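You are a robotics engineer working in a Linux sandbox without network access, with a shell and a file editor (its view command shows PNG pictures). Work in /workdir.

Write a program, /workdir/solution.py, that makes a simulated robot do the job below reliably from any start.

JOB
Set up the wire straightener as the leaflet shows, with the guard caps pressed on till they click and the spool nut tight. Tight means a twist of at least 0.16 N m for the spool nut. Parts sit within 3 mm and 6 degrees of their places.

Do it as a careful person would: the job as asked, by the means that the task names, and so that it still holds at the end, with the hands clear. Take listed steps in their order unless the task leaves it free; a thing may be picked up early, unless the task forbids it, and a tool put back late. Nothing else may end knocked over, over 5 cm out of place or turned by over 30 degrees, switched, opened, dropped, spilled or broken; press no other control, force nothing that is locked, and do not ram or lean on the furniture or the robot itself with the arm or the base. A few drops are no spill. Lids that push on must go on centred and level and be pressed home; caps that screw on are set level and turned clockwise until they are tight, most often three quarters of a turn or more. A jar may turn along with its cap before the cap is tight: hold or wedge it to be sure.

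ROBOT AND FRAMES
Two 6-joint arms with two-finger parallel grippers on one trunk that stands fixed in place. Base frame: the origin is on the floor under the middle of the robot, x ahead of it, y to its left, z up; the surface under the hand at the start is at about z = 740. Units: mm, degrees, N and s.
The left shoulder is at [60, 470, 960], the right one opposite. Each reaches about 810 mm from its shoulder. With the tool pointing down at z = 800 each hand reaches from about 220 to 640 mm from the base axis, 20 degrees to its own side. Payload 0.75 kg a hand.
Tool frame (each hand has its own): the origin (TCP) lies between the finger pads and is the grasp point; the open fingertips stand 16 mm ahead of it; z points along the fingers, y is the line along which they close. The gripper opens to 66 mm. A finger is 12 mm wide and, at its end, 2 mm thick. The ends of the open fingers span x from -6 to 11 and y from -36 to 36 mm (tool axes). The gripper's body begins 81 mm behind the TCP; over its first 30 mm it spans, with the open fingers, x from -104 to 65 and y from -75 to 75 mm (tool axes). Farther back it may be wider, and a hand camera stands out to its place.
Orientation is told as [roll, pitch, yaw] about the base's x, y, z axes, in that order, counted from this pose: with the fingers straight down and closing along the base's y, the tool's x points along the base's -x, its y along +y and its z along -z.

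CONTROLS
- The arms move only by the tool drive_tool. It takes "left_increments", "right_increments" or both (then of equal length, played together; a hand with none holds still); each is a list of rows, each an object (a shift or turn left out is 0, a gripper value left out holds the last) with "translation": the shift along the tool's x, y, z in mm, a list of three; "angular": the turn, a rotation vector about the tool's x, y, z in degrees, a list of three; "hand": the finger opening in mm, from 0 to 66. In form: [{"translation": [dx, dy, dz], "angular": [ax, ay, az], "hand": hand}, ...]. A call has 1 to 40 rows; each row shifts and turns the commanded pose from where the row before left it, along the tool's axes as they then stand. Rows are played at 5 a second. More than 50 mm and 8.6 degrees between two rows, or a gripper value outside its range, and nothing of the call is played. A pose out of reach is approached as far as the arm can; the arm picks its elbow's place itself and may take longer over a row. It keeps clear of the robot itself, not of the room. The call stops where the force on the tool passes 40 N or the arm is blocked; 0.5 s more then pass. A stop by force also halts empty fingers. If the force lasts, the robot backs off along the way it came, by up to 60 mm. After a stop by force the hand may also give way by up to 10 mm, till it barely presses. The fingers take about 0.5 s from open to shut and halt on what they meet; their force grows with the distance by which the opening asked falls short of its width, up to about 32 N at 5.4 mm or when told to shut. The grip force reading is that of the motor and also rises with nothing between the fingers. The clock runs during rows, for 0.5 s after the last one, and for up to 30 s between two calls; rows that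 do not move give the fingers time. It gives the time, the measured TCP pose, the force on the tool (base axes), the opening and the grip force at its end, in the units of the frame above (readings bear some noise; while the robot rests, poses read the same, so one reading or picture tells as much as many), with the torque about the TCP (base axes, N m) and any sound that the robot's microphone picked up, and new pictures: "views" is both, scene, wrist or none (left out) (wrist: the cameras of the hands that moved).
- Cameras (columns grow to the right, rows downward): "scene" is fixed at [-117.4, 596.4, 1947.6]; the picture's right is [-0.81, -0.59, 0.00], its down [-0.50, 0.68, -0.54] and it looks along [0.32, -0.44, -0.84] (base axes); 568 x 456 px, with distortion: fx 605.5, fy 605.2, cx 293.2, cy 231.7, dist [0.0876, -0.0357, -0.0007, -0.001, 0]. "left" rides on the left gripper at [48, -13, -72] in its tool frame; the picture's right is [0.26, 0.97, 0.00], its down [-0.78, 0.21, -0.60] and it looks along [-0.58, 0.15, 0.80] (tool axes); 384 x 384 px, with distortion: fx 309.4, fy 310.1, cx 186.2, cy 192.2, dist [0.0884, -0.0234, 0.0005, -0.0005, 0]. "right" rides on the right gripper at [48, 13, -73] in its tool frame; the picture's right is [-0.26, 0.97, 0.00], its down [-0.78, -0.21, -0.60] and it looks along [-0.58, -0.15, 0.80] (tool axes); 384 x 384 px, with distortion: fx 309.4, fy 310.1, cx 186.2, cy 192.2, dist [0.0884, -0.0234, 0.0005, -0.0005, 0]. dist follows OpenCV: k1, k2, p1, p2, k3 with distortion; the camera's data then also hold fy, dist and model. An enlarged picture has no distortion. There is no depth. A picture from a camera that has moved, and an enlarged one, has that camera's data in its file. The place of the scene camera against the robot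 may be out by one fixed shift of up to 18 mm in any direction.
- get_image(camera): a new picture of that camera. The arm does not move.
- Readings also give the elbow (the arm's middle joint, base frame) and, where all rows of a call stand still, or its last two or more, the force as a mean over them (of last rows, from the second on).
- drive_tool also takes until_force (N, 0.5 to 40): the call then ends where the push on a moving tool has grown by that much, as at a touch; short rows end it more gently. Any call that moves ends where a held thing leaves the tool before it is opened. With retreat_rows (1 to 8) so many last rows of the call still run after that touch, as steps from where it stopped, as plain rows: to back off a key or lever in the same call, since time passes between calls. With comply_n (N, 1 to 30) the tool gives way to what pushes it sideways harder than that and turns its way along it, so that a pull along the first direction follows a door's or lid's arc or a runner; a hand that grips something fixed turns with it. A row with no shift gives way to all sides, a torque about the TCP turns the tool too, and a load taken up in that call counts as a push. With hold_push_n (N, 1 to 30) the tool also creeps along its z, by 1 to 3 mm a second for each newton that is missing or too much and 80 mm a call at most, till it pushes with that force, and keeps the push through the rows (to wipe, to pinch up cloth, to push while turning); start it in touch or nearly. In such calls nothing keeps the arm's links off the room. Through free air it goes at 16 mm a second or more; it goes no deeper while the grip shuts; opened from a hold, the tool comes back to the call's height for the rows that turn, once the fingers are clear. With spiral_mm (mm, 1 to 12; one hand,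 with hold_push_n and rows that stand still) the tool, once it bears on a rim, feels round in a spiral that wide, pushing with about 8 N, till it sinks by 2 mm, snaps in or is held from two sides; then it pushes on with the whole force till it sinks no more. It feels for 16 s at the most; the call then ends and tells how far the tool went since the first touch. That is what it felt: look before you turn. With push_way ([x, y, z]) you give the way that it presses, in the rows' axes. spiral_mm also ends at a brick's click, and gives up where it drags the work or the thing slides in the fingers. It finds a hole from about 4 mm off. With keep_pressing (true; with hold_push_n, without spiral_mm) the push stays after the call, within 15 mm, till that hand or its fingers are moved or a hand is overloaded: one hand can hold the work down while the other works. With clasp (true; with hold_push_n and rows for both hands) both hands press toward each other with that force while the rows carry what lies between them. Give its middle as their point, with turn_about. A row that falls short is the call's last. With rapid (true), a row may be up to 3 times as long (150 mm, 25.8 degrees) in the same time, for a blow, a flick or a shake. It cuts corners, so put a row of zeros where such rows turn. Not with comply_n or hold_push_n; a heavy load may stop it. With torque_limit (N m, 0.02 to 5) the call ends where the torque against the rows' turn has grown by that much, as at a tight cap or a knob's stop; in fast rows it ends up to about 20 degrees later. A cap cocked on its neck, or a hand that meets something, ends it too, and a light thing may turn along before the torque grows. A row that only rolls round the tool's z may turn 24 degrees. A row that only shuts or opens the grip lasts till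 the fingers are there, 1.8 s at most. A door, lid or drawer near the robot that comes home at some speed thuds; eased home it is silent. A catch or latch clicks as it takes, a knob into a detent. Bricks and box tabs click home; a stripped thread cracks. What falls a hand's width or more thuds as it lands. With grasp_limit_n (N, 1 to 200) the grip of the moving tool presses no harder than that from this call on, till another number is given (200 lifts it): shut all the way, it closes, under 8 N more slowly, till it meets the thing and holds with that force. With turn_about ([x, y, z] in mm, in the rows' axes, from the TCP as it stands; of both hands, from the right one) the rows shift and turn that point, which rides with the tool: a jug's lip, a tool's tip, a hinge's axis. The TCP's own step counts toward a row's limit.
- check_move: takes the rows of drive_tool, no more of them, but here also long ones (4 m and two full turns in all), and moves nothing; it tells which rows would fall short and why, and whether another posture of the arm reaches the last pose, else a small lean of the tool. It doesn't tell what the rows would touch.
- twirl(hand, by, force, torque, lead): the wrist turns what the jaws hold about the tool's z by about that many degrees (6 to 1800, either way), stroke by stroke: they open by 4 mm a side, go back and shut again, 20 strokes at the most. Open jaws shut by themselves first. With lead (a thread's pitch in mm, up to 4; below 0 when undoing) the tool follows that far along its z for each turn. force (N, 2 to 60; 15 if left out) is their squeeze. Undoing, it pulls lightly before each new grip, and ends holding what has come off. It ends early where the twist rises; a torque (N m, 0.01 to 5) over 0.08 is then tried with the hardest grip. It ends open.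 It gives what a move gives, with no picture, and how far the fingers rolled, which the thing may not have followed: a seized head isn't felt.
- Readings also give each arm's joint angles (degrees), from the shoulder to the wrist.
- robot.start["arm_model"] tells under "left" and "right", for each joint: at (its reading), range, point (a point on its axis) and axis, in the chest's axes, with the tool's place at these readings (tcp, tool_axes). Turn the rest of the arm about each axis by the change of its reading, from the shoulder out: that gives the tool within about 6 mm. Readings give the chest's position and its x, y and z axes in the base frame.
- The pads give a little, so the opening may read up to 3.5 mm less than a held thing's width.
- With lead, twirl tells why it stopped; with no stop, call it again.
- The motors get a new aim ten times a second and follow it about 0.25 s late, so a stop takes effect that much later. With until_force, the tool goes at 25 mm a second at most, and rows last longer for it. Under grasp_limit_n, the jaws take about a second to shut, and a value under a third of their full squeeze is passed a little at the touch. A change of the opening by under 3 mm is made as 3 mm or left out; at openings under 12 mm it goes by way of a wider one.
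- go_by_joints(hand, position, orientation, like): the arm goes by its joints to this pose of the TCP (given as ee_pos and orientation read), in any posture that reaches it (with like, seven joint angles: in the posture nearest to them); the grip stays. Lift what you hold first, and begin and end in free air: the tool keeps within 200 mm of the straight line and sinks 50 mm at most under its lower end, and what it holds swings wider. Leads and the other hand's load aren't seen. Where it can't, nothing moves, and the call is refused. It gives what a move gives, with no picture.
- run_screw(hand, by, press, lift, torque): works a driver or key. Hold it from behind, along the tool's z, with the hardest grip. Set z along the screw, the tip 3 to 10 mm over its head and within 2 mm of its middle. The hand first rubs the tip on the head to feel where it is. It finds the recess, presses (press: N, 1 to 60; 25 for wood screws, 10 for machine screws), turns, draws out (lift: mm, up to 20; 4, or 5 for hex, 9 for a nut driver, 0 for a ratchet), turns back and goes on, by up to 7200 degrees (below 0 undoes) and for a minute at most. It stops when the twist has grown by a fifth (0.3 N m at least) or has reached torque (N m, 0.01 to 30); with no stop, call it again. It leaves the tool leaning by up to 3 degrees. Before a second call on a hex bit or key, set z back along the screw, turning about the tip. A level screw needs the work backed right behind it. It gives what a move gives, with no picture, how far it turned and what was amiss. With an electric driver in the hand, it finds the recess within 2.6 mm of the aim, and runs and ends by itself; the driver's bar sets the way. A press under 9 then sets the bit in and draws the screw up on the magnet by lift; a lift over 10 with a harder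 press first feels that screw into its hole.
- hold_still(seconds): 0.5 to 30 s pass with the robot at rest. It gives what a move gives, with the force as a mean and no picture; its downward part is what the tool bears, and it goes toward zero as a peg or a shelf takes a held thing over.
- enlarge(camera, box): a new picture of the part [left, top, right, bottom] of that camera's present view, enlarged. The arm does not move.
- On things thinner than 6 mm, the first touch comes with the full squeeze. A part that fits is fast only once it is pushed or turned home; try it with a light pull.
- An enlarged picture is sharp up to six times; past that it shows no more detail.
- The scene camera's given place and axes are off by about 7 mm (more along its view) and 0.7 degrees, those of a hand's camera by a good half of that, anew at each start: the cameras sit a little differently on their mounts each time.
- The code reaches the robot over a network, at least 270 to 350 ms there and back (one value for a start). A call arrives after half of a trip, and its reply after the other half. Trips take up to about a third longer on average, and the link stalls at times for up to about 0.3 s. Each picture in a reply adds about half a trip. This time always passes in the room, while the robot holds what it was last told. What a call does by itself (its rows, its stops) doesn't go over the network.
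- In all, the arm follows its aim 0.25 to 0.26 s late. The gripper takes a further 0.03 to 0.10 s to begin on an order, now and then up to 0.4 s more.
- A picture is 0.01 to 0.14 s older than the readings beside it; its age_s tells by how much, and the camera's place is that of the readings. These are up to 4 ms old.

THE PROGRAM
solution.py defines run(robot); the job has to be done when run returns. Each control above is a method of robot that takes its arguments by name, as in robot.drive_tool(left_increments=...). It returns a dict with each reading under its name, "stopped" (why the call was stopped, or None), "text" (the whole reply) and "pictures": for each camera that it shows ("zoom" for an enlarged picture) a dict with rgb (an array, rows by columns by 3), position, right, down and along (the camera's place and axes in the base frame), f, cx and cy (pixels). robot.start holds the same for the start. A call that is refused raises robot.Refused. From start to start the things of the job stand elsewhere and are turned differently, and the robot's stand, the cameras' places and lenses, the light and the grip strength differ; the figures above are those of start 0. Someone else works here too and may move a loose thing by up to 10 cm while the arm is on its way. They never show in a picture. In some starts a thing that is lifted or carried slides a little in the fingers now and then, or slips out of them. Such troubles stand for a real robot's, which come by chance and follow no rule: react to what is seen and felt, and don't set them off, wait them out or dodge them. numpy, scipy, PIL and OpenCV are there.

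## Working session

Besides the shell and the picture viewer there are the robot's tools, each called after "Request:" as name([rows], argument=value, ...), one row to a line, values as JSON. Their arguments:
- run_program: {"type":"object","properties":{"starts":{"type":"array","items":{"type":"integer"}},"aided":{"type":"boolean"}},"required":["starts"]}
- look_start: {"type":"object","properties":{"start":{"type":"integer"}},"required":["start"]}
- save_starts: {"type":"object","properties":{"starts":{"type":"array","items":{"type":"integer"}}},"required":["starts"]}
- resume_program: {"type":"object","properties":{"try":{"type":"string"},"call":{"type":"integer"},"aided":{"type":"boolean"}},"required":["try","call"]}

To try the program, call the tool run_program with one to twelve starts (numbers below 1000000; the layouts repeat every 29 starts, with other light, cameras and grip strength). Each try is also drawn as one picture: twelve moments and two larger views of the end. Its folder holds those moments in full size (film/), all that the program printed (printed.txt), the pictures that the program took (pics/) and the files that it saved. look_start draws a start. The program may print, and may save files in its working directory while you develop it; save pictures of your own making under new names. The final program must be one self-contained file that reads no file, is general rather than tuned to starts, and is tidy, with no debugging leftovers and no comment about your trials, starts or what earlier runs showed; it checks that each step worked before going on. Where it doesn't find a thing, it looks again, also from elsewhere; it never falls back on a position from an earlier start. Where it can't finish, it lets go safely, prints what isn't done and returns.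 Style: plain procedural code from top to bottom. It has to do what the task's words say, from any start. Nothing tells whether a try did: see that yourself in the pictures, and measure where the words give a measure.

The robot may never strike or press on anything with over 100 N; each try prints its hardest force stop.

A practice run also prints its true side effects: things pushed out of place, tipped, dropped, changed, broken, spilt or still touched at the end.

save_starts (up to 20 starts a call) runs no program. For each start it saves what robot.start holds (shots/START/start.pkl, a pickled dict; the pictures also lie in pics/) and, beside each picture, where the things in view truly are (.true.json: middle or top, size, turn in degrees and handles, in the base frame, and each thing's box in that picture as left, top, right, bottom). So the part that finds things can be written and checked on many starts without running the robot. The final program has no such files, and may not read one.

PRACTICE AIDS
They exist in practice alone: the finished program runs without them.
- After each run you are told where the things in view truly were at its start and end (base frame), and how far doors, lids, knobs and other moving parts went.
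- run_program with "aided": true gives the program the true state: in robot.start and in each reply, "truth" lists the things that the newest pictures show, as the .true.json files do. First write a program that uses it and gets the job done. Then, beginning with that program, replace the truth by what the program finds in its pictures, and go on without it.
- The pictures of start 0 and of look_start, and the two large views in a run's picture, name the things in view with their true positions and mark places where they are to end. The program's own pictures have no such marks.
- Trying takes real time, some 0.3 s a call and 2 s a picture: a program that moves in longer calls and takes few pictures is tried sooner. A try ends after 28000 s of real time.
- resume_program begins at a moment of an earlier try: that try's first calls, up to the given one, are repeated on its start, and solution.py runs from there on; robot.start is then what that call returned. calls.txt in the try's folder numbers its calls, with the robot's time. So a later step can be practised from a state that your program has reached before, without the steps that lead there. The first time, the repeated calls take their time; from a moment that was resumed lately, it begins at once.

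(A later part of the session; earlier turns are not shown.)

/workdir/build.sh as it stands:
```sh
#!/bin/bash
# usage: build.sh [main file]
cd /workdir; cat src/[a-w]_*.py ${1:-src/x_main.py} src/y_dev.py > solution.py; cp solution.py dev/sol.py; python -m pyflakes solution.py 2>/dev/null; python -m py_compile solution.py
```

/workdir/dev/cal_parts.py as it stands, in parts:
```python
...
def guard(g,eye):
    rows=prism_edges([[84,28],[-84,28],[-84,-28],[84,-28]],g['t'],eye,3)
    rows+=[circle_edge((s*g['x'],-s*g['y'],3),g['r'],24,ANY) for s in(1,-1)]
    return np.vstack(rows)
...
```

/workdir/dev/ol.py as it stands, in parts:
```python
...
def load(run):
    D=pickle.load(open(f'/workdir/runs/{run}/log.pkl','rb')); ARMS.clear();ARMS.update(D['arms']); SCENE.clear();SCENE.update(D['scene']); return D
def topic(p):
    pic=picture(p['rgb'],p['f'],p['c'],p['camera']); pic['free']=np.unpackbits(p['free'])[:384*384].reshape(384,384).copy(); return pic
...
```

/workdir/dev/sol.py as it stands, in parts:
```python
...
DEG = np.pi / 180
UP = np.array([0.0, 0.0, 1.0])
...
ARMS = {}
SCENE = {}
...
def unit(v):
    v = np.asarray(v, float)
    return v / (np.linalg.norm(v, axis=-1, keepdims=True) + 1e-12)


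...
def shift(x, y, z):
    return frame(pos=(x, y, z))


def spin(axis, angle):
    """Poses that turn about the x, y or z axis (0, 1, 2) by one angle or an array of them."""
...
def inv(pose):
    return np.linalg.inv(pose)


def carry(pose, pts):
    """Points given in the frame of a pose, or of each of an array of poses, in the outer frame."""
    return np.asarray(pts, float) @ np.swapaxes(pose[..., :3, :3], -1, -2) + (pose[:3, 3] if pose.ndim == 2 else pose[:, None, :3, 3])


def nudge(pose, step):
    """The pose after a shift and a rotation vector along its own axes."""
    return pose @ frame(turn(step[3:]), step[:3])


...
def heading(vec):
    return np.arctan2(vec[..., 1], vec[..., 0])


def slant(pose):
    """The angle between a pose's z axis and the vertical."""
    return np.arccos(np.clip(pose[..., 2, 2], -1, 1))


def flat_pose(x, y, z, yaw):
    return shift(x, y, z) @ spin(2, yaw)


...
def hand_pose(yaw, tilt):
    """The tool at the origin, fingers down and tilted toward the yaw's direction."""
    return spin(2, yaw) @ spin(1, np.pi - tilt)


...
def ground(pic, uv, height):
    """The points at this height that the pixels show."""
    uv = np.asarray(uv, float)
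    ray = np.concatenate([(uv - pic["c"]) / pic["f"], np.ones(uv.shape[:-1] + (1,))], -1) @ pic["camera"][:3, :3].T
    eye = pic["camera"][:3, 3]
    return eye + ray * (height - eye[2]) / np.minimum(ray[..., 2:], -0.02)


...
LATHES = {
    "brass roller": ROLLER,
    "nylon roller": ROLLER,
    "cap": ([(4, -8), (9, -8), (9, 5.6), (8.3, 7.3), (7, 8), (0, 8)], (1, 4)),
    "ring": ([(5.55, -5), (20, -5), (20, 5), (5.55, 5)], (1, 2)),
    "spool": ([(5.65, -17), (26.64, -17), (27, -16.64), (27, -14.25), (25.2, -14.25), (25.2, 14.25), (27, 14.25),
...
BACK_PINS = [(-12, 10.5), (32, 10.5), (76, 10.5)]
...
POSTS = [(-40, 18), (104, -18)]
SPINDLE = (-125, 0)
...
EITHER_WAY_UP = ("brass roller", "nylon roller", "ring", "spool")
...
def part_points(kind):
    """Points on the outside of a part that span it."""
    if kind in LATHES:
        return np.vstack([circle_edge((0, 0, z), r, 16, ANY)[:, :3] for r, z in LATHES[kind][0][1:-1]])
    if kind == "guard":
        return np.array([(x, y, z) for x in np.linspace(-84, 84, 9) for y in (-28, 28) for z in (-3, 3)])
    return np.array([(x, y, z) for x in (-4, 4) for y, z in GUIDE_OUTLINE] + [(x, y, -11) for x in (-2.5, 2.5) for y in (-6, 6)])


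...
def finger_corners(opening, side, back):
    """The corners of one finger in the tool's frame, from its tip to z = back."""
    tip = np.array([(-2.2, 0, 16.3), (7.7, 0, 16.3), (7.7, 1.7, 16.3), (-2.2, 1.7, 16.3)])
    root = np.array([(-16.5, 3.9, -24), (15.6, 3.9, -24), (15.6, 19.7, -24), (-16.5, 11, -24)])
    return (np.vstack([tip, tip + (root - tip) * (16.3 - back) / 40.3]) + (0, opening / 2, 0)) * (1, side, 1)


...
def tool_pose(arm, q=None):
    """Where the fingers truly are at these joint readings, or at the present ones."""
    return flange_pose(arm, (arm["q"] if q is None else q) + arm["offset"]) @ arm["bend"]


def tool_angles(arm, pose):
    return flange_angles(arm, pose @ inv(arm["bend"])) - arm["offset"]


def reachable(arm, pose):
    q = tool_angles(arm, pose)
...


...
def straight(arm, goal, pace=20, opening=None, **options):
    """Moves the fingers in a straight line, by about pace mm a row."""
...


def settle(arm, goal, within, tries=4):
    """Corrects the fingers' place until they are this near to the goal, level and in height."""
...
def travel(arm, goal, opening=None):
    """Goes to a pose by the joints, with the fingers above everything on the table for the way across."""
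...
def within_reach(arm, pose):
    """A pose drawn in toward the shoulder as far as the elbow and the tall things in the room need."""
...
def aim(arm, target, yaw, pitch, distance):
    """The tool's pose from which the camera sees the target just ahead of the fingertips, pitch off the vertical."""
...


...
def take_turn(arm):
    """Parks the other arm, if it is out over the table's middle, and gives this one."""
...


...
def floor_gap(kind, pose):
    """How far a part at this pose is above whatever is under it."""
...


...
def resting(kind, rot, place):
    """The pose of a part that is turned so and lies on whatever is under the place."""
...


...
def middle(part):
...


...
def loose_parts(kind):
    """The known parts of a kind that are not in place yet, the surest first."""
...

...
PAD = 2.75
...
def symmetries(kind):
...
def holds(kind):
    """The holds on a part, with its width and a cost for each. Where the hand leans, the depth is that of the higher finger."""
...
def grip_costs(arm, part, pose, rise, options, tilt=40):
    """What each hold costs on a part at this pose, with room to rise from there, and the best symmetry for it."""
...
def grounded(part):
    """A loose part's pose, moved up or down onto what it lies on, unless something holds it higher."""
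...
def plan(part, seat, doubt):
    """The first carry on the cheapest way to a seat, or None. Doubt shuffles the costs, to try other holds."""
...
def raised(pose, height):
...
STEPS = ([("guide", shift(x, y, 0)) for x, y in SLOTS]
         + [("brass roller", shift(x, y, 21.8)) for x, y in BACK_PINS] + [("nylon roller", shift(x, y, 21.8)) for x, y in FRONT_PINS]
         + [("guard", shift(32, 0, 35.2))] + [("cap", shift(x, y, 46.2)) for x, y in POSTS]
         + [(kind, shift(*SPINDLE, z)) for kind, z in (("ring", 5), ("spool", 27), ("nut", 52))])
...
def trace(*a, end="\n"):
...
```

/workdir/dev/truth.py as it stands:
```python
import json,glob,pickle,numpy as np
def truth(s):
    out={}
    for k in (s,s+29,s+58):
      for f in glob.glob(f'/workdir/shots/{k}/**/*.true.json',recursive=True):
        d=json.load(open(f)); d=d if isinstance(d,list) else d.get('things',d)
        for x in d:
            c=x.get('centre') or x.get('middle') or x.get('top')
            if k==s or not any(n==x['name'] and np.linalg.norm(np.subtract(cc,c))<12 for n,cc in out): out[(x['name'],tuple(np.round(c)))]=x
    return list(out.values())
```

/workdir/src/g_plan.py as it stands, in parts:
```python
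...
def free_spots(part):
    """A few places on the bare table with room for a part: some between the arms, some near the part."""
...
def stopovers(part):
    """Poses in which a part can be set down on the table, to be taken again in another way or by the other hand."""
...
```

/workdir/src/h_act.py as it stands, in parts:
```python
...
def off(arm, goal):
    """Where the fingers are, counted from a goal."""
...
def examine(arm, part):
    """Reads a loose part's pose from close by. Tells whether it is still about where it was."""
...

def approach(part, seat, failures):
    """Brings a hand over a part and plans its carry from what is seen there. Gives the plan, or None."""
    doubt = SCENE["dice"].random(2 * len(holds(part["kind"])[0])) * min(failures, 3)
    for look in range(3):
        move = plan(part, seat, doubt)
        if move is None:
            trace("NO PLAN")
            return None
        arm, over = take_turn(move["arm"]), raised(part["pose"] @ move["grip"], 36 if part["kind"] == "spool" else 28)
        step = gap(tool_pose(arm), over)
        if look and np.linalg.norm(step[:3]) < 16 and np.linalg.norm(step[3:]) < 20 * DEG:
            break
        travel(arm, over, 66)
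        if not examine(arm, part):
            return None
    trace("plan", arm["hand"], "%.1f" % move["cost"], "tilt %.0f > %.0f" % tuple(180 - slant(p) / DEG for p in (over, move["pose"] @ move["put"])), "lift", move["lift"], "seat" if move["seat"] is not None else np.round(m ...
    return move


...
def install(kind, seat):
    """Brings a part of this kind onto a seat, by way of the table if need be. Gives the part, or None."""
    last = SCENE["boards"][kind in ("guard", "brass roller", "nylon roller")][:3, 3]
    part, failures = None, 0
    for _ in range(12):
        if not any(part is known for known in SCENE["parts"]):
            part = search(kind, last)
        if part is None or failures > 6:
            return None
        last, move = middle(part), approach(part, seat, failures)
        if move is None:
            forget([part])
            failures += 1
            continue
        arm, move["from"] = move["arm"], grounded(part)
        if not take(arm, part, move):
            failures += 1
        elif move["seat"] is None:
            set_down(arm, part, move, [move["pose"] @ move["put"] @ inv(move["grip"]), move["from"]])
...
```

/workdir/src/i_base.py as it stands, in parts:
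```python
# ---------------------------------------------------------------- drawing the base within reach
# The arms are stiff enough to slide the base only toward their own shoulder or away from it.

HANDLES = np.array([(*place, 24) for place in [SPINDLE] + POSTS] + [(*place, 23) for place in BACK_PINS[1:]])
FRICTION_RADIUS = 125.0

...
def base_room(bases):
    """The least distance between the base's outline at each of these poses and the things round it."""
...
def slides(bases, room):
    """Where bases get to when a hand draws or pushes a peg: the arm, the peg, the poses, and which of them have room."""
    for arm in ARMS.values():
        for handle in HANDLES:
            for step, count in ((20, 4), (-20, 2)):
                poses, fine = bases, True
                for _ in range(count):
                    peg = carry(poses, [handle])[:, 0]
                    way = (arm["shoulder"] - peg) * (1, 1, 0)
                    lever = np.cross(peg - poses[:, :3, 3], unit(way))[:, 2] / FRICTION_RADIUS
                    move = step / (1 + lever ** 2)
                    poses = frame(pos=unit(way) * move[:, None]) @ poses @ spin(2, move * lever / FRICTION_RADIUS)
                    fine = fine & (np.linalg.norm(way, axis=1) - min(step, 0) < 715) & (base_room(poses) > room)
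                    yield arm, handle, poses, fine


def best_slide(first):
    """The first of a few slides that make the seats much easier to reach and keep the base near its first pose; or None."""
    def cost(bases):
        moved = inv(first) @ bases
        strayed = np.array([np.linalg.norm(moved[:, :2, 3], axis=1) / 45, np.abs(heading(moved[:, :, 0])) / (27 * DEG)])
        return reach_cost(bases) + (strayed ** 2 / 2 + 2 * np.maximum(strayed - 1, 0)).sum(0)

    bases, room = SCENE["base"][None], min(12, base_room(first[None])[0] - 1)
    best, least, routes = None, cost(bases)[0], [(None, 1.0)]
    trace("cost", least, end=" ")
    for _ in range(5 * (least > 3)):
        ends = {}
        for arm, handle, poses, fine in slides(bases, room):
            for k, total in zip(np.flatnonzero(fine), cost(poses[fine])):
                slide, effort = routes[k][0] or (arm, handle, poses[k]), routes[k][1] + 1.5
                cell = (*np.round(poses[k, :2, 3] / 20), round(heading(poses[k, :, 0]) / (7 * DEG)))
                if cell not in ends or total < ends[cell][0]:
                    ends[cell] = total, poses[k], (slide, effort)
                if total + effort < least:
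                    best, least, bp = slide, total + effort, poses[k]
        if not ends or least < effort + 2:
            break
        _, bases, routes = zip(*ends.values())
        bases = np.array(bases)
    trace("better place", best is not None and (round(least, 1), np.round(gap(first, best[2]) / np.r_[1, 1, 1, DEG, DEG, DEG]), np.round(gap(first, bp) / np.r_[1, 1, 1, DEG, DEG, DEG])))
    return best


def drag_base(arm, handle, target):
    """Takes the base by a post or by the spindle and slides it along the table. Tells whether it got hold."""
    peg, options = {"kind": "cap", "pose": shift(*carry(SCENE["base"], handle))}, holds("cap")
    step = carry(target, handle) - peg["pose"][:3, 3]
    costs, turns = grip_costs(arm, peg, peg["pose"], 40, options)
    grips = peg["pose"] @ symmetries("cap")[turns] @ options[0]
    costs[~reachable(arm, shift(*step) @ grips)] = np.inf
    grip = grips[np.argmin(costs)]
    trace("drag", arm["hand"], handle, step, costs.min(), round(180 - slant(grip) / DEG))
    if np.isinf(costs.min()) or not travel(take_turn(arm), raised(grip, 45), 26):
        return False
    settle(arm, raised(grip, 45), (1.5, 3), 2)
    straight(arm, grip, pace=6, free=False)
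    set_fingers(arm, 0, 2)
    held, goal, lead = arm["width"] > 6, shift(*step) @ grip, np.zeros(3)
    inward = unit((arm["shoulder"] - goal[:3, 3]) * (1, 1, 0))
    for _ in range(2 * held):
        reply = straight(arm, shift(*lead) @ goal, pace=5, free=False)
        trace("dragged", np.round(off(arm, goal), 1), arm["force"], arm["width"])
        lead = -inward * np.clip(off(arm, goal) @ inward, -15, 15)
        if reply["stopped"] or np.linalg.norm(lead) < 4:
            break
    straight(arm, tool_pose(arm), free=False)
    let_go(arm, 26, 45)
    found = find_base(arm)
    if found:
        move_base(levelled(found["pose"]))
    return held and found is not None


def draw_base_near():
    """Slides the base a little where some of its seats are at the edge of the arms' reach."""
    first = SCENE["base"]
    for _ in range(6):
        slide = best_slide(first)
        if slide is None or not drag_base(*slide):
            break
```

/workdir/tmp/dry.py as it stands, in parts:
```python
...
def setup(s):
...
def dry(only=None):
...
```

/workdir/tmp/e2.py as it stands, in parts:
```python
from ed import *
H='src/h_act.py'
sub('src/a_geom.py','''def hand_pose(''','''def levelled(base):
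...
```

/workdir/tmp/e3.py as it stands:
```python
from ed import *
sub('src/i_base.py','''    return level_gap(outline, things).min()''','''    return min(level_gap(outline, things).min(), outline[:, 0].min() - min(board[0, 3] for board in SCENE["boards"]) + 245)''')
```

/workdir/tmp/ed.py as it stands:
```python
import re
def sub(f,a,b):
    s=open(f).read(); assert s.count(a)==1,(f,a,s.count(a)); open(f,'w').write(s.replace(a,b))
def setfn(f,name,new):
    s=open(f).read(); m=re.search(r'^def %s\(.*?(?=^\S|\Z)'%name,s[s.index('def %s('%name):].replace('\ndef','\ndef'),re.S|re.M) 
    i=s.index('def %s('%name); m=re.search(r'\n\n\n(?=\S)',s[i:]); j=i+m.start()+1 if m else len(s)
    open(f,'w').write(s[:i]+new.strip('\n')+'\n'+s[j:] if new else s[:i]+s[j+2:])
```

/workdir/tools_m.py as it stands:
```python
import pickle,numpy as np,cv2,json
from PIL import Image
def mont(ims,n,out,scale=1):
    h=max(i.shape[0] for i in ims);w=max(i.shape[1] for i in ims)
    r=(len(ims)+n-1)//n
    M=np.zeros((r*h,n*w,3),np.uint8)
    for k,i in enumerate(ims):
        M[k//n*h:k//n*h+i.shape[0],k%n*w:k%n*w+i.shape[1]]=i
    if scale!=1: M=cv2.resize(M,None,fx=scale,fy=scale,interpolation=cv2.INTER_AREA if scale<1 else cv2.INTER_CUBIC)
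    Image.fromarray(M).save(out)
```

```bash
cd /workdir && cat > tmp/e1.py <<'E'
import sys; sys.path.insert(0,'/workdir/tmp')
from ed import *
f='src/i_base.py'
sub(f,'''# The arms are stiff enough to slide the base only toward their own shoulder or away from it.

HANDLES = np.array([(*place, 24) for place in [SPINDLE] + POSTS] + [(*place, 23) for place in BACK_PINS[1:]])
''','''# The arms are stiff enough to slide the base only toward their own shoulder or away from it, and only with some leverage.

HANDLES = np.array([(*SPINDLE, 24), (*POSTS[1], 24), (*BACK_PINS[2], 23)])
''')
sub(f,"fine = fine & (np.linalg.norm(way, axis=1) - min(step, 0) < 715) & (base_room(poses) > room)","fine = fine & (np.linalg.norm(way, axis=1) - min(step, 0) < 715) & (np.abs(lever) > 0.42) & (base_room(poses) > room)")
sub(f,"for _ in range(5 * (least > 3)):","for _ in range(8 * (least > 3)):")
E
./py tmp/e1.py; ./build.sh; cat > tmp/dry2.py <<'E'
from dry import *
for s in map(int,sys.argv[1:]):
    setup(s); first=SCENE['base']; t=time.time(); n=0
    print(s,end=' ')
    for k in range(10):
        m=best_slide(first)
        if m is None: break
        n+=1
        arm,h,P=m; peg=carry(SCENE["base"], h)
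        way=(arm["shoulder"] - peg) * (1, 1, 0)
        print('    ',arm['hand'],h,carry(P,h)-carry(SCENE['base'],h),'far %.0f lever %.0f  %.0fs'%(np.linalg.norm(way),np.cross(peg-SCENE['base'][:3,3],unit(way))[2],time.time()-t)); SCENE['base']=P
    g=loose_parts('guard')[0]
    if np.linalg.norm((g['pose'][:3,3]-ARMS['right']['shoulder'])[:2])>590: g['pose']=shift(-28,0,0)@g['pose']
    print('   ',dry(),flush=True)
E
for s in 3 4 9 17 25 27 6; do (./py tmp/dry2.py $s > tmp/d2_$s.txt 2>&1 &) ; done; sleep 100; cat tmp/d2_{3,4,9,17,25,27,6}.txt | sed 's/\[0 0\]//g; s/np.float64//g; s/array//g; s/ 0\.,   0\.,   0\.,//g'; nproc
```

```text
3  cost 60.72513300887244  better place ((8.0), ([ -9., -46.,   -18.]), ([-14., -70.,   -27.]))
     right [104. -18.  24.] [-68.17 -41.8    0.  ] far 706 lever -106  5s
 cost 9.96016599498067  better place ((6.5), ([-14., -70.,   -27.]), ([-14., -70.,   -27.]))
     right [104. -18.  24.] [-36.01 -17.93   0.  ] far 626 lever -101  8s
 cost 4.049590822508461  better place False
    gui: l19(18>18) r11(36>36) | gui: l8(18>18) | bra: r9(29>29) | bra: r9(24>24) | bra: FAIL | nyl: r9(24>24) | nyl: r9(18>18) | gua: r13(24>24) | cap: l10(24>24) | cap: l15(11>11) r7(11>11) | rin: l7(12>6) | spo: l9(32>36) | nut: l7(6>6)
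4  cost 25.7471802966322  better place ((11.1), ([ 11., -39.,    18.]), ([-29., -67.,    21.]))
     right [-125.    0.   24.] [-52.41 -60.84   0.  ] far 701 lever 121  7s
 cost 11.708285759440528  better place ((9.6), ([ 19., -68.,    32.]), ([-29., -67.,    21.]))
     right [-125.    0.   24.] [-32.49 -50.48   0.  ] far 621 lever 125  13s
 cost 14.199494305882146  better place ((8.1), ([-29., -67.,    21.]), ([-29., -67.,    21.]))
     left [-125.    0.   24.] [-17.41  60.44   0.  ] far 607 lever -70  17s
 cost 5.60726714345507  better place False
    gui: l17(11>11) r9(36>36) | gui: l7(11>11) | bra: r9(24>24) | bra: r9(24>24) | bra: r9(24>24) | nyl: r9(18>18) | nyl: r10(18>18) | gua: r16(14>14) | cap: l10(24>24) | cap: l17(18>18) r9(18>18) | rin: l9(11>11) | spo: l6(18>18) | nut: FAIL
9  cost 11.659142332403281  better place ((3.3), ([-30., -27.,   -13.]), ([-30., -27.,   -13.]))
     right [104. -18.  24.] [-39.51 -47.51   0.  ] far 648 lever -83  1s
 cost 0.7824450238731242  better place False
    gui: l17(18>18) r9(24>24) | gui: l8(18>18) | bra: r14(42>48) | bra: r7(6>6) | bra: r8(11>11) | nyl: r8(0>0) | nyl: r9(6>6) | gua: r7(6>6) | cap: l8(18>18) | cap: l15(0>0) r8(11>11) | rin: l9(11>11) | spo: l6(6>6) | nut: l7(11>11)
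17  cost 70.34125427273412  better place ((21.5), ([22., 17.,  0.,  0.,  0., -8.]), ([-43.,  58.,    27.]))
     right [-125.    0.   24.] [16.49 39.36  0.  ] far 561 lever 76  10s
 cost 106.98077436289454  better place ((15.8), ([ 11.,  39.,   -17.]), ([-57.,  27.,    39.]))
     left [-125.    0.   24.] [-15.14  38.64   0.  ] far 617 lever -101  20s
 cost 89.79028771065114  better place ((14.3), ([-27.,   7.,     1.]), ([-57.,  27.,    39.]))
     right [-125.    0.   24.] [-28.58 -77.82   0.  ] far 622 lever 108  30s
 cost 49.865772121518766  better place ((12.8), ([-36.,  19.,     4.]), ([-57.,  27.,    39.]))
     left [76.  10.5 23. ] [-13.59  14.97   0.  ] far 715 lever 67  38s
 cost 42.10415287887558  better place ((11.3), ([-29.,  -0.,    14.]), ([-57.,  27.,    39.]))
     left [-125.    0.   24.] [ 18.01 -36.2    0.  ] far 616 lever -119  46s
 cost 35.111146405721854  better place ((9.8), ([-21., -19.,    23.]), ([-57.,  27.,    39.]))
     left [-125.    0.   24.] [ 20.5  -34.44   0.  ] far 656 lever -124  52s
 cost 29.625754664514602  better place ((8.3), ([-57.,  27.,    39.]), ([-57.,  27.,    39.]))
     left [76.  10.5 23. ] [-60.42  52.43   0.  ] far 710 lever 76  55s
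 cost 5.83750128042874  better place False
    gui: l12(30>30) | gui: l7(24>24) | bra: r8(18>18) | bra: r17(36>54) | bra: r13(42>42) | nyl: r12(36>36) | nyl: r13(36>36) | gua: r12(30>30) | cap: l29(47>42) l16(48>42) | cap: l29(48>42) l16(48>42) | rin: l11(21>42) | spo: l9(30>30) | nut: l9(6>42)
25  cost 4.412232882825616  better place ((3.1), ([ 25., -27.,    13.]), ([ 25., -27.,    13.]))
     left [-125.    0.   24.] [-38.59  49.79   0.  ] far 682 lever 93  1s
 cost 0.6391776054421674  better place False
    gui: l7(11>11) | gui: l7(6>6) | bra: r11(29>29) | bra: r9(18>18) | bra: r8(11>11) | nyl: r11(24>24) | nyl: r18(48>42) | gua: r8(24>24) | cap: l24(7>5) l16(48>42) | cap: l9(18>18) | rin: l8(8>18) | spo: l7(18>18) | nut: l7(18>18)
27  cost 4.8427274752941045  better place ((3.2), ([ 21., -28.,    14.]), ([ 21., -28.,    14.]))
     left [-125.    0.   24.] [-39.42  48.34   0.  ] far 682 lever 101  1s
 cost 0.6547908053356926  better place False
    gui: l7(18>18) | gui: l7(6>6) | bra: r10(29>29) | bra: r8(18>18) | bra: r7(6>6) | nyl: r11(24>24) | nyl: r10(18>18) | gua: r7(18>18) | cap: l29(47>42) l17(48>42) | cap: l10(6>6) | rin: l11(18>18) | spo: l7(18>18) | nut: l7(18>18)
6  cost 1.2690284164734909  better place False
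    gui: l33(54>36) r17(42>48) | gui: l7(24>24) | bra: r9(29>29) | bra: r8(18>18) | bra: r20(17>0) r12(42>48) | nyl: r11(24>24) | nyl: r9(11>11) | gua: r11(18>18) | cap: l10(24>24) | cap: l14(30>30) | rin: l10(18>18) | spo: l6(9>18) | nut: l16(14>54)
2
```

```bash
cd /workdir && cat > tmp/t11.py <<'E'
from dry import *
for s in range(29):
    setup(s)
    far=[(p['kind'],np.round(p['pose'][:3,3]).tolist(),round(slant(p['pose'])/DEG),round(min(np.linalg.norm((p['pose'][:3,3]-a['shoulder'])[:2]) for a in ARMS.values()))) for p in SCENE['parts'] if p['kind']!='guard']
    print(s,[f for f in far if f[3]>610 or f[0]=='nut' and f[2]>5])
E
./py tmp/t11.py; grep -A14 "===== brass" runs/017_start32/trace.txt | grep -E "=====|examine|plan|PLAN|scan" | cut -c1-150
```

```text
0 []
1 []
2 []
3 [('spool', [735.0, 408.0, 763.0], 14, 678)]
4 [('nut', [694.0, 442.0, 751.0], 47, 635), ('cap', [692.0, 313.0, 757.0], 0, 651)]
5 []
6 [('brass roller', [693.0, -460.0, 750.0], 90, 633), ('nut', [689.0, 438.0, 752.0], 54, 630), ('cap', [651.0, 216.0, 757.0], 0, 643)]
7 [('ring', [616.0, 206.0, 752.0], 24, 615)]
8 []
9 []
10 [('nut', [270.0, 282.0, 752.0], 52, 282)]
11 []
12 []
13 [('brass roller', [633.0, -185.0, 749.0], 0, 640)]
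14 []
15 []
16 []
17 [('ring', [713.0, 429.0, 752.0], 22, 654), ('nylon roller', [678.0, -201.0, 758.0], 0, 674), ('brass roller', [601.0, -176.0, 750.0], 90, 616), ('nut', [496.0, 178.0, 751.0], 47, 525)]
18 [('nut', [484.0, 123.0, 751.0], 47, 548)]
19 []
20 []
21 []
22 []
23 [('nut', [381.0, 399.0, 751.0], 47, 329)]
24 []
25 []
26 []
27 [('nylon roller', [601.0, -186.0, 749.0], 0, 611)]
28 []
[203 399] ===== brass roller [-12.   10.5  21.8]
[206 408] examine 69 brass roller 0.26 [-2.5 -5.2 -3.2] 93 gap -6.9
[208 414] examine 70 brass roller 1.29 [-4.1 -0.5  1.1] 0 gap -0.4
[208 414] plan right 10.4 tilt 30 > 30 lift 0 seat
[229 441] ===== brass roller [32.  10.5 21.8]
[231 446] examine 75 brass roller 1.29 [-1.3 -1.8  2. ] 0 gap -0.2
[231 446] plan right 9.7 tilt 30 > 30 lift 4 seat
[250 471] ===== brass roller [76.  10.5 21.8]
[255 477] scan 82 brass roller brass roller [ 619. -262.  757.] 0 1.25
[257 484] examine 83 brass roller 1.28 [-1.8 -2.6  0.4] 0 gap -0.4
[257 484] plan right 9.9 tilt 30 > 30 lift 0 seat
[277 511] ===== nylon roller [ 10.  -10.5  21.8]
```

```bash
cd /workdir && cat > tmp/t12.py <<'E'
from dry import *
setup(3); first=SCENE['base']; SCENE['base']=nudge(first,np.r_[-14,-70,0,0,0,-27*DEG]); print(SCENE['base'][:3,3],heading(SCENE['base'][:,0])/DEG)
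for p in SCENE['parts']: print(p['kind'],p['pose'][:3,3],round(slant(p['pose'])/DEG))
for p in loose_parts('brass roller'):
    o=holds(p['kind'])
    print([grip_costs(a,p,grounded(p),30,o)[0].min() for a in ARMS.values()],[[grip_costs(a,p,SCENE['base']@s,30,o)[0].min() for a in ARMS.values()] for k,s in STEPS[2:5]])
# tilted nut in layout 4, all tilt directions
for s in (4,6):
  setup(s)
  for p in SCENE['parts']:
    if p['kind']!='nut': p['seat']=np.eye(4); p['pose']=shift(0,0,-200)
  n=loose_parts('nut')[0]; c=n['pose'][:3,3]; o=holds('nut'); print(c,[t for t in truth(s) if 'nut' in t['name']][0])
  for yaw in range(0,360,30):
    n['pose']=flat_pose(*c,yaw*DEG)@spin(1,47*DEG)
    m=plan(n,STEPS[-1][1],0)
    print(s,yaw,'%.1f'%grip_costs(ARMS['left'],n,grounded(n),30,o)[0].min(),m and round(m['cost'],1))
E
./py tmp/t12.py; python - <<'E'
import pickle,numpy as np
import sys; sys.path[:0]=['/workdir/dev','/workdir']
from ol import *
D=load('018_start62')
for p in SCENE['parts']:
    if p['kind'] in('nut','spool','cap'): print(p['kind'],p['worth'],p['pose'].round(2))
print(SCENE['boards'])
E
```

```text
[520.3  -25.63 758.  ] -70.99999999999999
ring [464. 416. 750.] 16
spool [735. 408. 763.] 14
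brass roller [ 572. -234.  758.] 0
nylon roller [ 494. -249.  758.] 0
brass roller [ 550. -278.  758.] 0
nylon roller [ 523. -421.  758.] 0
brass roller [ 609. -385.  758.] 0
guard [ 674. -358.  764.] 0
guide [524. 290. 762.] 0
guide [524. 225. 762.] 0
nut [467. 263. 749.] 0
cap [566. 259. 757.] 0
cap [650. 357. 757.] 0
[np.float64(inf), np.float64(1.8470738155482644)] [[np.float64(4.6012090563350085), np.float64(2.7289104444116306)], [np.float64(5.2859064222814425), np.float64(3.2255205782959675)], [np.float64(inf), np.float64(2.983434438874056)]]
[np.float64(inf), np.float64(1.7751088275310716)] [[np.float64(4.6012090563350085), np.float64(2.7289104444116306)], [np.float64(5.2859064222814425), np.float64(3.2255205782959675)], [np.float64(inf), np.float64(2.983434438874056)]]
[np.float64(inf), np.float64(1.8808743437222484)] [[np.float64(4.6012090563350085), np.float64(2.7289104444116306)], [np.float64(5.2859064222814425), np.float64(3.2255205782959675)], [np.float64(inf), np.float64(2.983434438874056)]]
[694. 442. 751.] {'name': 'spool nut', 'centre': [690.0, 442.0, 751.0], 'size': [29.0, 29.0, 16.0], 'yaw': 35.0, 'tilt': 47, 'foot_top_z': [732.0, 771.0], 'box': [267, 248, 279, 258]}
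4 0 2.1 None
4 30 2.6 None
4 60 6.1 14.8
4 90 inf None
4 120 5.9 11.8
4 150 3.4 9.1
4 180 2.5 8.1
4 210 3.3 8.6
4 240 inf None
4 270 inf None
4 300 8.8 None
4 330 4.2 None
[689. 438. 752.] {'name': 'spool nut', 'centre': [685.0, 438.0, 752.0], 'size': [29.0, 29.0, 16.0], 'yaw': 17.0, 'tilt': 54, 'foot_top_z': [732.0, 772.0]}
6 0 2.8 None
6 30 2.7 15.6
6 60 2.5 12.0
6 90 2.9 9.9
6 120 4.4 10.3
6 150 3.3 9.2
6 180 2.5 8.5
6 210 2.0 7.5
6 240 3.5 9.4
6 270 inf None
6 300 5.8 None
6 330 2.7 None
spool 1.229542852081936 [[  1.    -0.     0.01 650.81]
 [  0.     1.    -0.   371.51]
 [ -0.01   0.     1.   763.9 ]
 [  0.     0.     0.     1.  ]]
cap 1.089515557686928 [[  1.    -0.    -0.02 690.66]
 [  0.     1.     0.   316.76]
 [  0.02  -0.     1.   752.41]
 [  0.     0.     0.     1.  ]]
nut 0.8940791560424397 [[ -0.67   0.07   0.74 690.29]
 [ -0.05  -1.     0.05 446.46]
 [  0.74   0.     0.68 747.07]
 [  0.     0.     0.     1.  ]]
cap 1.1438000834114834 [[  1.    -0.    -0.   474.33]
 [  0.     1.     0.   423.62]
 [  0.    -0.     1.   751.04]
 [  0.     0.     0.     1.  ]]
[array([[  0.98,  -0.19,   0.  , 573.33],
       [  0.19,   0.98,   0.  , 325.43],
       [  0.  ,   0.  ,   1.  , 749.  ],
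       [  0.  ,   0.  ,   0.  ,   1.  ]]), array([[   1.  ,    0.02,    0.  ,  573.53],
       [  -0.02,    1.  ,    0.  , -313.46],
       [   0.  ,    0.  ,    1.  ,  749.  ],
       [   0.  ,    0.  ,    0.  ,    1.  ]])]
```

```bash
cd /workdir && cat > tmp/e1.py <<'E'
import sys; sys.path.insert(0,'/workdir/tmp')
from ed import *
setfn('src/g_plan.py','stopovers','''def stopovers(part):
    """Poses in which a part can be set down on the table, to be taken again in another way or by the other hand."""
    kind, lean = part["kind"], slant(part["pose"])
    yaws = np.arange(0, 180 if kind in EITHER_WAY_UP + ("guard",) else 360, 60) * DEG
    rots = [np.eye(4)] * (kind in LATHES)
    if kind in ("guard", "guide") or 0.6 < lean < (2.1 if kind in EITHER_WAY_UP else 4):
        rots += list(spin(2, yaws) @ spin(1, {"guard": 0, "guide": np.pi / 2}.get(kind, min(lean, np.pi / 2))))
    return [resting(kind, rot, spot) for spot in free_spots(part) for rot in rots]
''')
E
./py tmp/e1.py; ./build.sh; cat > tmp/t12.py <<'E'
from dry import *
setup(3); first=SCENE['base']; SCENE['base']=nudge(first,np.r_[-14,-70,0,0,0,-27*DEG])
for k,seat in STEPS[:4]:
    p=loose_parts(k)[0]; p['seat']=seat; p['pose']=SCENE['base']@seat
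p=loose_parts('brass roller')[0]; o=holds(p['kind']); print(p['pose'][:3,3])
print([grip_costs(a,p,grounded(p),30,o)[0].min() for a in ARMS.values()],[[grip_costs(a,p,raised(SCENE['base']@STEPS[4][1],l),33-l,o,32)[0].min() for a in ARMS.values()] for l in (0,4,8)])
print(plan(p,STEPS[4][1],0))
for s in (4,):
  setup(s)
  for p in SCENE['parts']:
    if p['kind']!='nut': p['seat']=np.eye(4); p['pose']=shift(0,0,-200)
  n=loose_parts('nut')[0]; c=n['pose'][:3,3]; o=holds('nut')
  for yaw in range(-30,31,30):
    n['pose']=flat_pose(*c,yaw*DEG)@spin(1,47*DEG)
    for k in range(3):
        m=plan(n,STEPS[-1][1],0)
        print(s,yaw,m and (round(m['cost'],1),m['arm']['hand'],m['pose'][:3,3],round(slant(m['pose'])/DEG),round(180-slant(n['pose']@m['grip'])/DEG),round(180-slant(m['pose']@m['put'])/DEG)))
        if m is None or m['seat'] is not None: break
        n['pose']=m['pose']
E
./py tmp/t12.py
```

```text
[ 609. -385.  758.]
[np.float64(inf), np.float64(1.8808743437222484)] [[np.float64(inf), np.float64(3.2045434905707415)], [np.float64(inf), np.float64(2.8695716405518876)], [np.float64(8.92789231630265), np.float64(2.678366679743232)]]
{'pose': array([[  0.33,   0.95,   0.  , 554.97],
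       [ -0.95,   0.33,   0.  , -94.07],
       [  0.  ,   0.  ,   1.  , 779.8 ],
       [  0.  ,   0.  ,   0.  ,   1.  ]]), 'seat': array([[ 1. ,  0. ,  0. , 76. ],
       [ 0. ,  1. ,  0. , 10.5],
       [ 0. ,  0. ,  1. , 21.8],
       [ 0. ,  0. ,  0. ,  1. ]]), 'lift': 0, 'costs': array([  inf,   inf,   inf,   inf,   inf,   inf,   inf,   inf,   inf,   inf,   inf,   inf,   inf,   inf,   inf,   inf,   inf,   inf,   inf,   inf,   inf,   inf,   inf,   inf,   inf,   inf,   inf,
         inf,   inf,   inf,   inf,   inf,   inf,   inf,   inf,   inf,   inf,   inf,   inf,   inf,   inf,   inf,   inf,   inf,   inf,   inf,   inf,   inf,   inf,   inf,   inf,   inf,   inf,   inf,
         inf,   inf,   inf,   inf,   inf,   inf,   inf,   inf,   inf,   inf,   inf,   inf,   inf,   inf,   inf,   inf,   inf,   inf,   inf,   inf,   inf,   inf,   inf,   inf,   inf,   inf,   inf,
         inf,   inf,   inf,   inf,   inf,   inf,   inf,   inf,   inf,   inf,   inf,   inf,   inf,   inf,   inf,   inf,   inf,   inf,   inf,   inf,   inf,   inf,   inf,   inf,   inf,   inf,   inf,
         inf,   inf,   inf,   inf,   inf,   inf,   inf,   inf,   inf,   inf,   inf,   inf,   inf,   inf,   inf,   inf,   inf,   inf,   inf,   inf,   inf,   inf,   inf,   inf,   inf,   inf,   inf,
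         inf,   inf,   inf,   inf,   inf,   inf,   inf,   inf,   inf,   inf,   inf,   inf,   inf,   inf,   inf,   inf,   inf,   inf,   inf,   inf,   inf,   inf,   inf,   inf,   inf,   inf,   inf,
         inf,   inf,   inf,   inf,   inf,   inf,   inf,   inf,   inf,   inf,   inf,   inf,   inf,   inf,   inf,   inf,   inf,   inf,   inf,   inf,   inf,   inf,   inf,   inf,  5.78,  4.8 ,  7.1 ,
        4.33,  3.39,  3.4 ,  4.08,  3.22,  3.2 ,  4.45,  3.62,  3.3 ,  5.05,  4.24,  4.62,  6.04,  5.26,  5.36,  7.57,  6.82,  6.83,  9.67,  8.73,  8.34,   inf,   inf,   inf,   inf,   inf,   inf,
         inf,   inf,   inf,   inf,   inf,   inf,   inf,   inf,   inf,   inf,   inf,   inf,   inf,   inf,   inf,   inf,   inf,   inf,   inf,   inf,   inf,   inf,   inf,   inf,   inf,   inf,   inf,
        9.56,  8.73, 10.2 ,  7.71,  7.29,  6.88,  6.32,  6.01,  5.42,  5.53,  5.14,  4.73,  5.09,  4.51,  4.48,  4.86,  4.14,  4.38,  5.1 ,  4.14,  4.49,  6.22,  5.31,  5.65,   inf,   inf,   inf,
         inf,   inf,   inf,   inf,   inf,   inf,  5.78,  4.8 ,  7.1 ,  4.33,  3.39,  3.4 ,  4.08,  3.22,  3.2 ,  4.45,  3.62,  3.3 ,  5.05,  4.24,  4.62,  6.04,  5.26,  5.36,  7.57,  6.82,  6.83,
        9.67,  8.73,  8.34,   inf,   inf,   inf,   inf,   inf,   inf,   inf,   inf,   inf,   inf,   inf,   inf,   inf,   inf,   inf,   inf,   inf,   inf,   inf,   inf,   inf,   inf,   inf,   inf,
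         inf,   inf,   inf,   inf,   inf,   inf,   inf,   inf,   inf,  9.56,  8.73, 10.2 ,  7.71,  7.29,  6.88,  6.32,  6.01,  5.42,  5.53,  5.14,  4.73,  5.09,  4.51,  4.48,  4.86,  4.14,  4.38,
        5.1 ,  4.14,  4.49,  6.22,  5.31,  5.65,   inf,   inf,   inf]), 'turns': array([ 0,  0,  0,  0,  0,  0,  0,  0,  0,  0,  0,  0,  0,  0,  0,  0,  0,  0,  0,  0,  0,  0,  0,  0,  0,  0,  0,  0,  0,  0,  0,  0,  0,  0,  0,  0,  0,  0,  0,  0,  0,  0,  0,  0,  0,  0,  0,  0,
        0,  0,  0,  0,  0,  0,  0,  0,  0,  0,  0,  0,  0,  0,  0,  0,  0,  0,  0,  0,  0,  0,  0,  0,  0,  0,  0,  0,  0,  0,  0,  0,  0,  0,  0,  0,  0,  0,  0,  0,  0,  0,  0,  0,  0,  0,  0,  0,
        0,  0,  0,  0,  0,  0,  0,  0,  0,  0,  0,  0,  0,  0,  0,  0,  0,  0,  0,  0,  0,  0,  0,  0,  0,  0,  0,  0,  0,  0,  0,  0,  0,  0,  0,  0,  0,  0,  0,  0,  0,  0,  0,  0,  0,  0,  0,  0,
        0,  0,  0,  0,  0,  0,  0,  0,  0,  0,  0,  0,  0,  0,  0,  0,  0,  0,  0,  0,  0,  0,  0,  0,  0,  0,  0,  0,  0,  0,  0,  0,  0,  0,  0,  0,  0,  0,  0,  0,  0,  0, 37, 37, 37, 34, 37, 34,
       34, 34, 33, 34, 34, 33, 34, 34, 33, 34, 34, 33, 34, 34, 33, 34, 34, 33,  0,  0,  0,  0,  0,  0,  0,  0,  0,  0,  0,  0,  0,  0,  0,  0,  0,  0,  0,  0,  0,  0,  0,  0,  0,  0,  0,  0,  0,  0,
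        0,  0,  0, 20, 20, 26, 26, 26, 20, 26, 26, 26, 26, 26, 26, 26, 20, 26, 26, 26, 27, 26, 26, 21, 25, 25, 25,  0,  0,  0,  0,  0,  0,  0,  0,  0,  8,  8,  8, 11,  8, 11, 11, 11, 12, 11, 11, 12,
       11, 11, 12, 11, 11, 12, 11, 11, 12, 11, 11, 12,  0,  0,  0,  0,  0,  0,  0,  0,  0,  0,  0,  0,  0,  0,  0,  0,  0,  0,  0,  0,  0,  0,  0,  0,  0,  0,  0,  0,  0,  0,  0,  0,  0, 55, 55, 49,
       49, 49, 55, 49, 49, 49, 49, 49, 49, 49, 55, 49, 49, 49, 48, 49, 49, 54, 50, 50, 50,  0,  0,  0]), 'arm': {'hand': 'right', 'side': -1, 'shoulder': array([  60., -470.,  960.]), 'offset': array([0., 0., 0., 0., 0., 0.]), 'bend': array([[1., 0., 0., 0.],
       [0., 1., 0., 0.],
       [0., 0., 1., 0.],
       [0., 0., 0., 1.]]), 'sag': array([ 0.01,  0.  ,  0.  , -0.  ,  0.  ,  0.  ]), 'read': array([[  -1.  ,   -0.07,    0.03,  308.5 ],
       [  -0.07,    1.  ,    0.  , -394.7 ],
       [  -0.03,    0.  ,   -1.  ,  951.3 ],
       [   0.  ,    0.  ,    0.  ,    1.  ]]), 'q': array([ 0.3 , -0.27,  2.23, -0.01,  1.15,  0.23]), 'width': 65.8, 'force': array([-0.2,  0.6,  5.5]), 'mount': array([[ -0.25,  -0.77,  -0.58,  50.19],
       [  0.97,  -0.2 ,  -0.16,  16.29],
       [  0.  ,  -0.6 ,   0.8 , -78.07],
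       [  0.  ,   0.  ,   0.  ,   1.  ]]), 'f': 309.4, 'c': array([186.2, 192.2]), 'command': array([[  -1.  ,   -0.07,    0.03,  308.2 ],
       [  -0.07,    1.  ,    0.  , -393.39],
       [  -0.03,    0.  ,   -1.  ,  951.27],
       [   0.  ,    0.  ,    0.  ,    1.  ]]), 'known': True, 'sense': array([-1.  ,  1.  ,  1.  ,  0.75, -1.  , -1.  ])}, 'grip': array([[-0.77,  0.59,  0.25, -0.96],
       [ 0.56,  0.81, -0.18,  0.7 ],
       [-0.31,  0.  , -0.95, 12.55],
       [ 0.  ,  0.  ,  0.  ,  1.  ]]), 'put': array([[ 0.1 , -0.99, -0.03,  0.12],
       [-0.95, -0.1 ,  0.31, -1.18],
       [-0.31,  0.  , -0.95, 12.55],
       [ 0.  ,  0.  ,  0.  ,  1.  ]]), 'width': np.int64(22), 'cost': np.float64(8.52748148226494)}
4 -30 (np.float64(16.1), 'left', array([508.  , 476.  , 751.72]), 47, 27, 19)
4 -30 (np.float64(6.7), 'left', array([490.77,  82.83, 810.  ]), 0, 23, 24)
4 0 (np.float64(14.2), 'left', array([508.  , 476.  , 751.72]), 47, 19, 19)
4 0 (np.float64(6.7), 'left', array([490.77,  82.83, 810.  ]), 0, 23, 24)
4 30 (np.float64(14.3), 'left', array([508.  , 476.  , 751.72]), 47, 21, 19)
4 30 (np.float64(6.7), 'left', array([490.77,  82.83, 810.  ]), 0, 23, 24)
```

```bash
cd /workdir && cat > tmp/e1.py <<'E'
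import sys; sys.path.insert(0,'/workdir/tmp')
from ed import *
f='src/i_base.py'
sub(f,"(np.abs(lever) > 0.42)","(np.abs(lever) > 0.45)")
sub(f,'''    peg, options = {"kind": "cap", "pose": shift(*carry(SCENE["base"], handle))}, holds("cap")
    step = carry(target, handle) - peg["pose"][:3, 3]
    costs, turns = grip_costs(arm, peg, peg["pose"], 40, options)
    grips = peg["pose"] @ symmetries("cap")[turns] @ options[0]
''','''    place = carry(SCENE["base"], handle)
    step = carry(target, handle) - place
    peg = {"kind": "peg", "pose": flat_pose(*place, heading(step))}
    # A finger behind the peg holds it better than friction does.
    yaws, tilts = (np.ravel(grid) * DEG for grid in np.meshgrid(np.arange(0, 180, 15), np.arange(-48, 49, 4)))
    options = hand_pose(yaws, tilts) @ shift(-PAD, 0, -8.8), np.full(len(yaws), 18), 5 * np.cos(yaws) ** 2
    costs, turns = grip_costs(arm, peg, peg["pose"], 40, options)
    grips = peg["pose"] @ symmetries("peg")[turns] @ options[0]
''')
sub(f,"costs.min(), round(180 - slant(grip) / DEG))","'%.1f' % costs.min(), 'tilt', round(180 - slant(grip) / DEG), 'yaw', round(yaws[np.argmin(costs)] / DEG), 'q2', round(tool_angles(arm, grip)[2] / DEG))")
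sub(f,'''    for _ in range(6):
        slide = best_slide(first)
        if slide is None or not drag_base(*slide):
            break
''','''    misses = 0
    for _ in range(14):
        slide = best_slide(first) if misses < 3 else None
        if slide is None:
            break
        misses += not drag_base(*slide)
''')
f='src/h_act.py'
sub(f,'''def approach(part, seat, failures):''','''def draw_guard_near(guard):
    """Slides a guard that lies at the edge of reach toward the robot, with both fingertips behind its far edge."""
    arm, on_rails = ARMS["right"], floor_gap("guard", guard["pose"]) > 6
    pull = min(40, carry(inv(SCENE["boards"][1]), middle(guard))[0] - 52) if on_rails else 40
    if pull < 10 or np.linalg.norm((middle(guard) - arm["shoulder"])[:2]) < 590:
        return
    travel(take_turn(arm), within_reach(arm, aim(arm, middle(guard), 0, 45 * DEG, 180)), 66)
    if not examine(arm, guard):
        return
    across = unit(guard["pose"][:3, 1] * np.sign(guard["pose"][0, 1]) * (1, 1, 0))
    hook = shift(*middle(guard) + 47 * across - (3 + 3 * on_rails) * UP) @ hand_pose(heading(across), 36 * DEG) @ shift(-7.7, 0, -16.3)
    if reachable(arm, hook) and travel(arm, raised(hook, 25), 36):
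        straight(arm, hook, pace=6, free=False)
        settle(arm, hook, (3, 2.5), 2)
        trace("hook", np.round(off(arm, hook), 1), arm["force"], "q2", round(arm["q"][2] / DEG))
        hook = shift(*-(pull + 9) * across) @ hook
        straight(arm, hook, pace=4, free=False)
        trace("pulled", pull, np.round(off(arm, hook), 1), arm["force"])
        guard["pose"] = shift(*-(pull - off(arm, hook) @ across) * across) @ guard["pose"]
        straight(arm, raised(tool_pose(arm), 30), pace=8, free=False)


def approach(part, seat, failures):''')
sub(f,'''        last, move = middle(part), approach(part, seat, failures)
''','''        if kind == "guard":
            draw_guard_near(part)
        last, move = middle(part), approach(part, seat, failures)
''')
E
./py tmp/e1.py; ./build.sh; sed -i 's/^    g=loose_parts.*$//; s/^    if np.linalg.norm((g\[.*$//' tmp/dry2.py; cat > tmp/t13.py <<'E'
from dry import *
for s in (3,4,6,17):
  for pull in (20,28,34):
    setup(s); g=loose_parts('guard')[0]; g['pose']=shift(-pull,0,0)@g['pose']
    SCENE['parts']=[g]
    o=holds('guard'); c,t=grip_costs(ARMS['right'],g,g['pose'],30,o); k=c.argmin(); G=symmetries('guard')[t[k]]@o[0][k]
    print(s,pull,'%.1f'%c[k],'tips',np.round([carry(G,finger_corners(63,s_,16.3))[:2,2].mean() for s_ in (1,-1)],1),'x',round(carry(G,(PAD,0,16))[0]),'tilt',round(180-slant(G)/DEG),'q2',round(tool_angles(ARMS['right'],g['pose']@G)[2]/DEG), 'n',np.isfinite(c).sum())
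E
./py tmp/t13.py
```

```text
3 20 4.0 tips [-3.7 -6.9] x -2 tilt 24 q2 50 n 328
3 28 3.5 tips [-7.1 -3.8] x -1 tilt 18 q2 51 n 459
3 34 3.1 tips [-6.9 -6.9] x -3 tilt 24 q2 51 n 558
4 20 4.0 tips [-3.7 -6.9] x -2 tilt 24 q2 50 n 356
4 28 3.4 tips [-3.8 -7.1] x -1 tilt 18 q2 52 n 497
4 34 3.0 tips [-7.1 -7.1] x -2 tilt 18 q2 50 n 598
6 20 5.9 tips [ -3.8 -10.4] x -1 tilt 19 q2 42 n 99
6 28 4.9 tips [ -3.8 -10.4] x -1 tilt 19 q2 47 n 200
6 34 4.4 tips [-10.5  -3.9] x -1 tilt 13 q2 49 n 267
17 20 5.9 tips [ -3.8 -10.4] x -1 tilt 19 q2 42 n 99
17 28 4.9 tips [ -3.8 -10.4] x -1 tilt 19 q2 47 n 200
17 34 4.4 tips [-10.5  -3.9] x -1 tilt 13 q2 49 n 267
```

```bash
cd /workdir && cat > tmp/t14.py <<'E'
from ol import *
D=load('018_start62'); p=topic(D['pics'][99]); B=SCENE['boards'][1]
for z in (761,757):
  print(carry(inv(B),ground(p,[(112,54),(274,54),(122,162),(270,162)],z)).round(1))
g=max(D['pics'][92]['fits'],key=lambda f:f[0])[1]; print(carry(inv(B),g[:3,3]))
import glob
for r in sorted(glob.glob('runs/018*')):
    D=load(r[5:]); B=SCENE['boards'][1]
    t=[l for l in open(r+'/trace.txt') if 'scan' in l and 'guard guard' in l][:1]
    import re
    if t: v=np.array(re.findall(r'-?\d+\.',t[0].split('guard guard')[1])[:3],float); print(r,carry(inv(B),v).round(1))
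E
./py tmp/t14.py
```

```text
[[ 42.2 -43.6  12. ]
 [ 42.3  41.7  12. ]
 [103.3 -44.8  12. ]
 [104.   45.9  12. ]]
[[ 43.2 -44.2   8. ]
 [ 43.3  42.4   8. ]
 [105.3 -45.5   8. ]
 [105.9  46.7   8. ]]
[80.38 -0.48 11.83]
runs/018_start58 [81.3 -1.7 11. ]
runs/018_start59 [81. -1. 14.]
runs/018_start60 [82.4 -0.7 12. ]
runs/018_start62 [82.5 -1.1 14. ]
runs/018_start63 [82. -1. 15.]
runs/018_start65 [81. -1. 15.]
runs/018_start68 [81.2  0.7 14. ]
runs/018_start69 [81.8 -1.  13. ]
runs/018_start70 [81.3 -0.9 12. ]
runs/018_start73 [83. -1. 14.]
runs/018_start74 [82.  1. 14.]
runs/018_start75 [80. -2. 17.]
```

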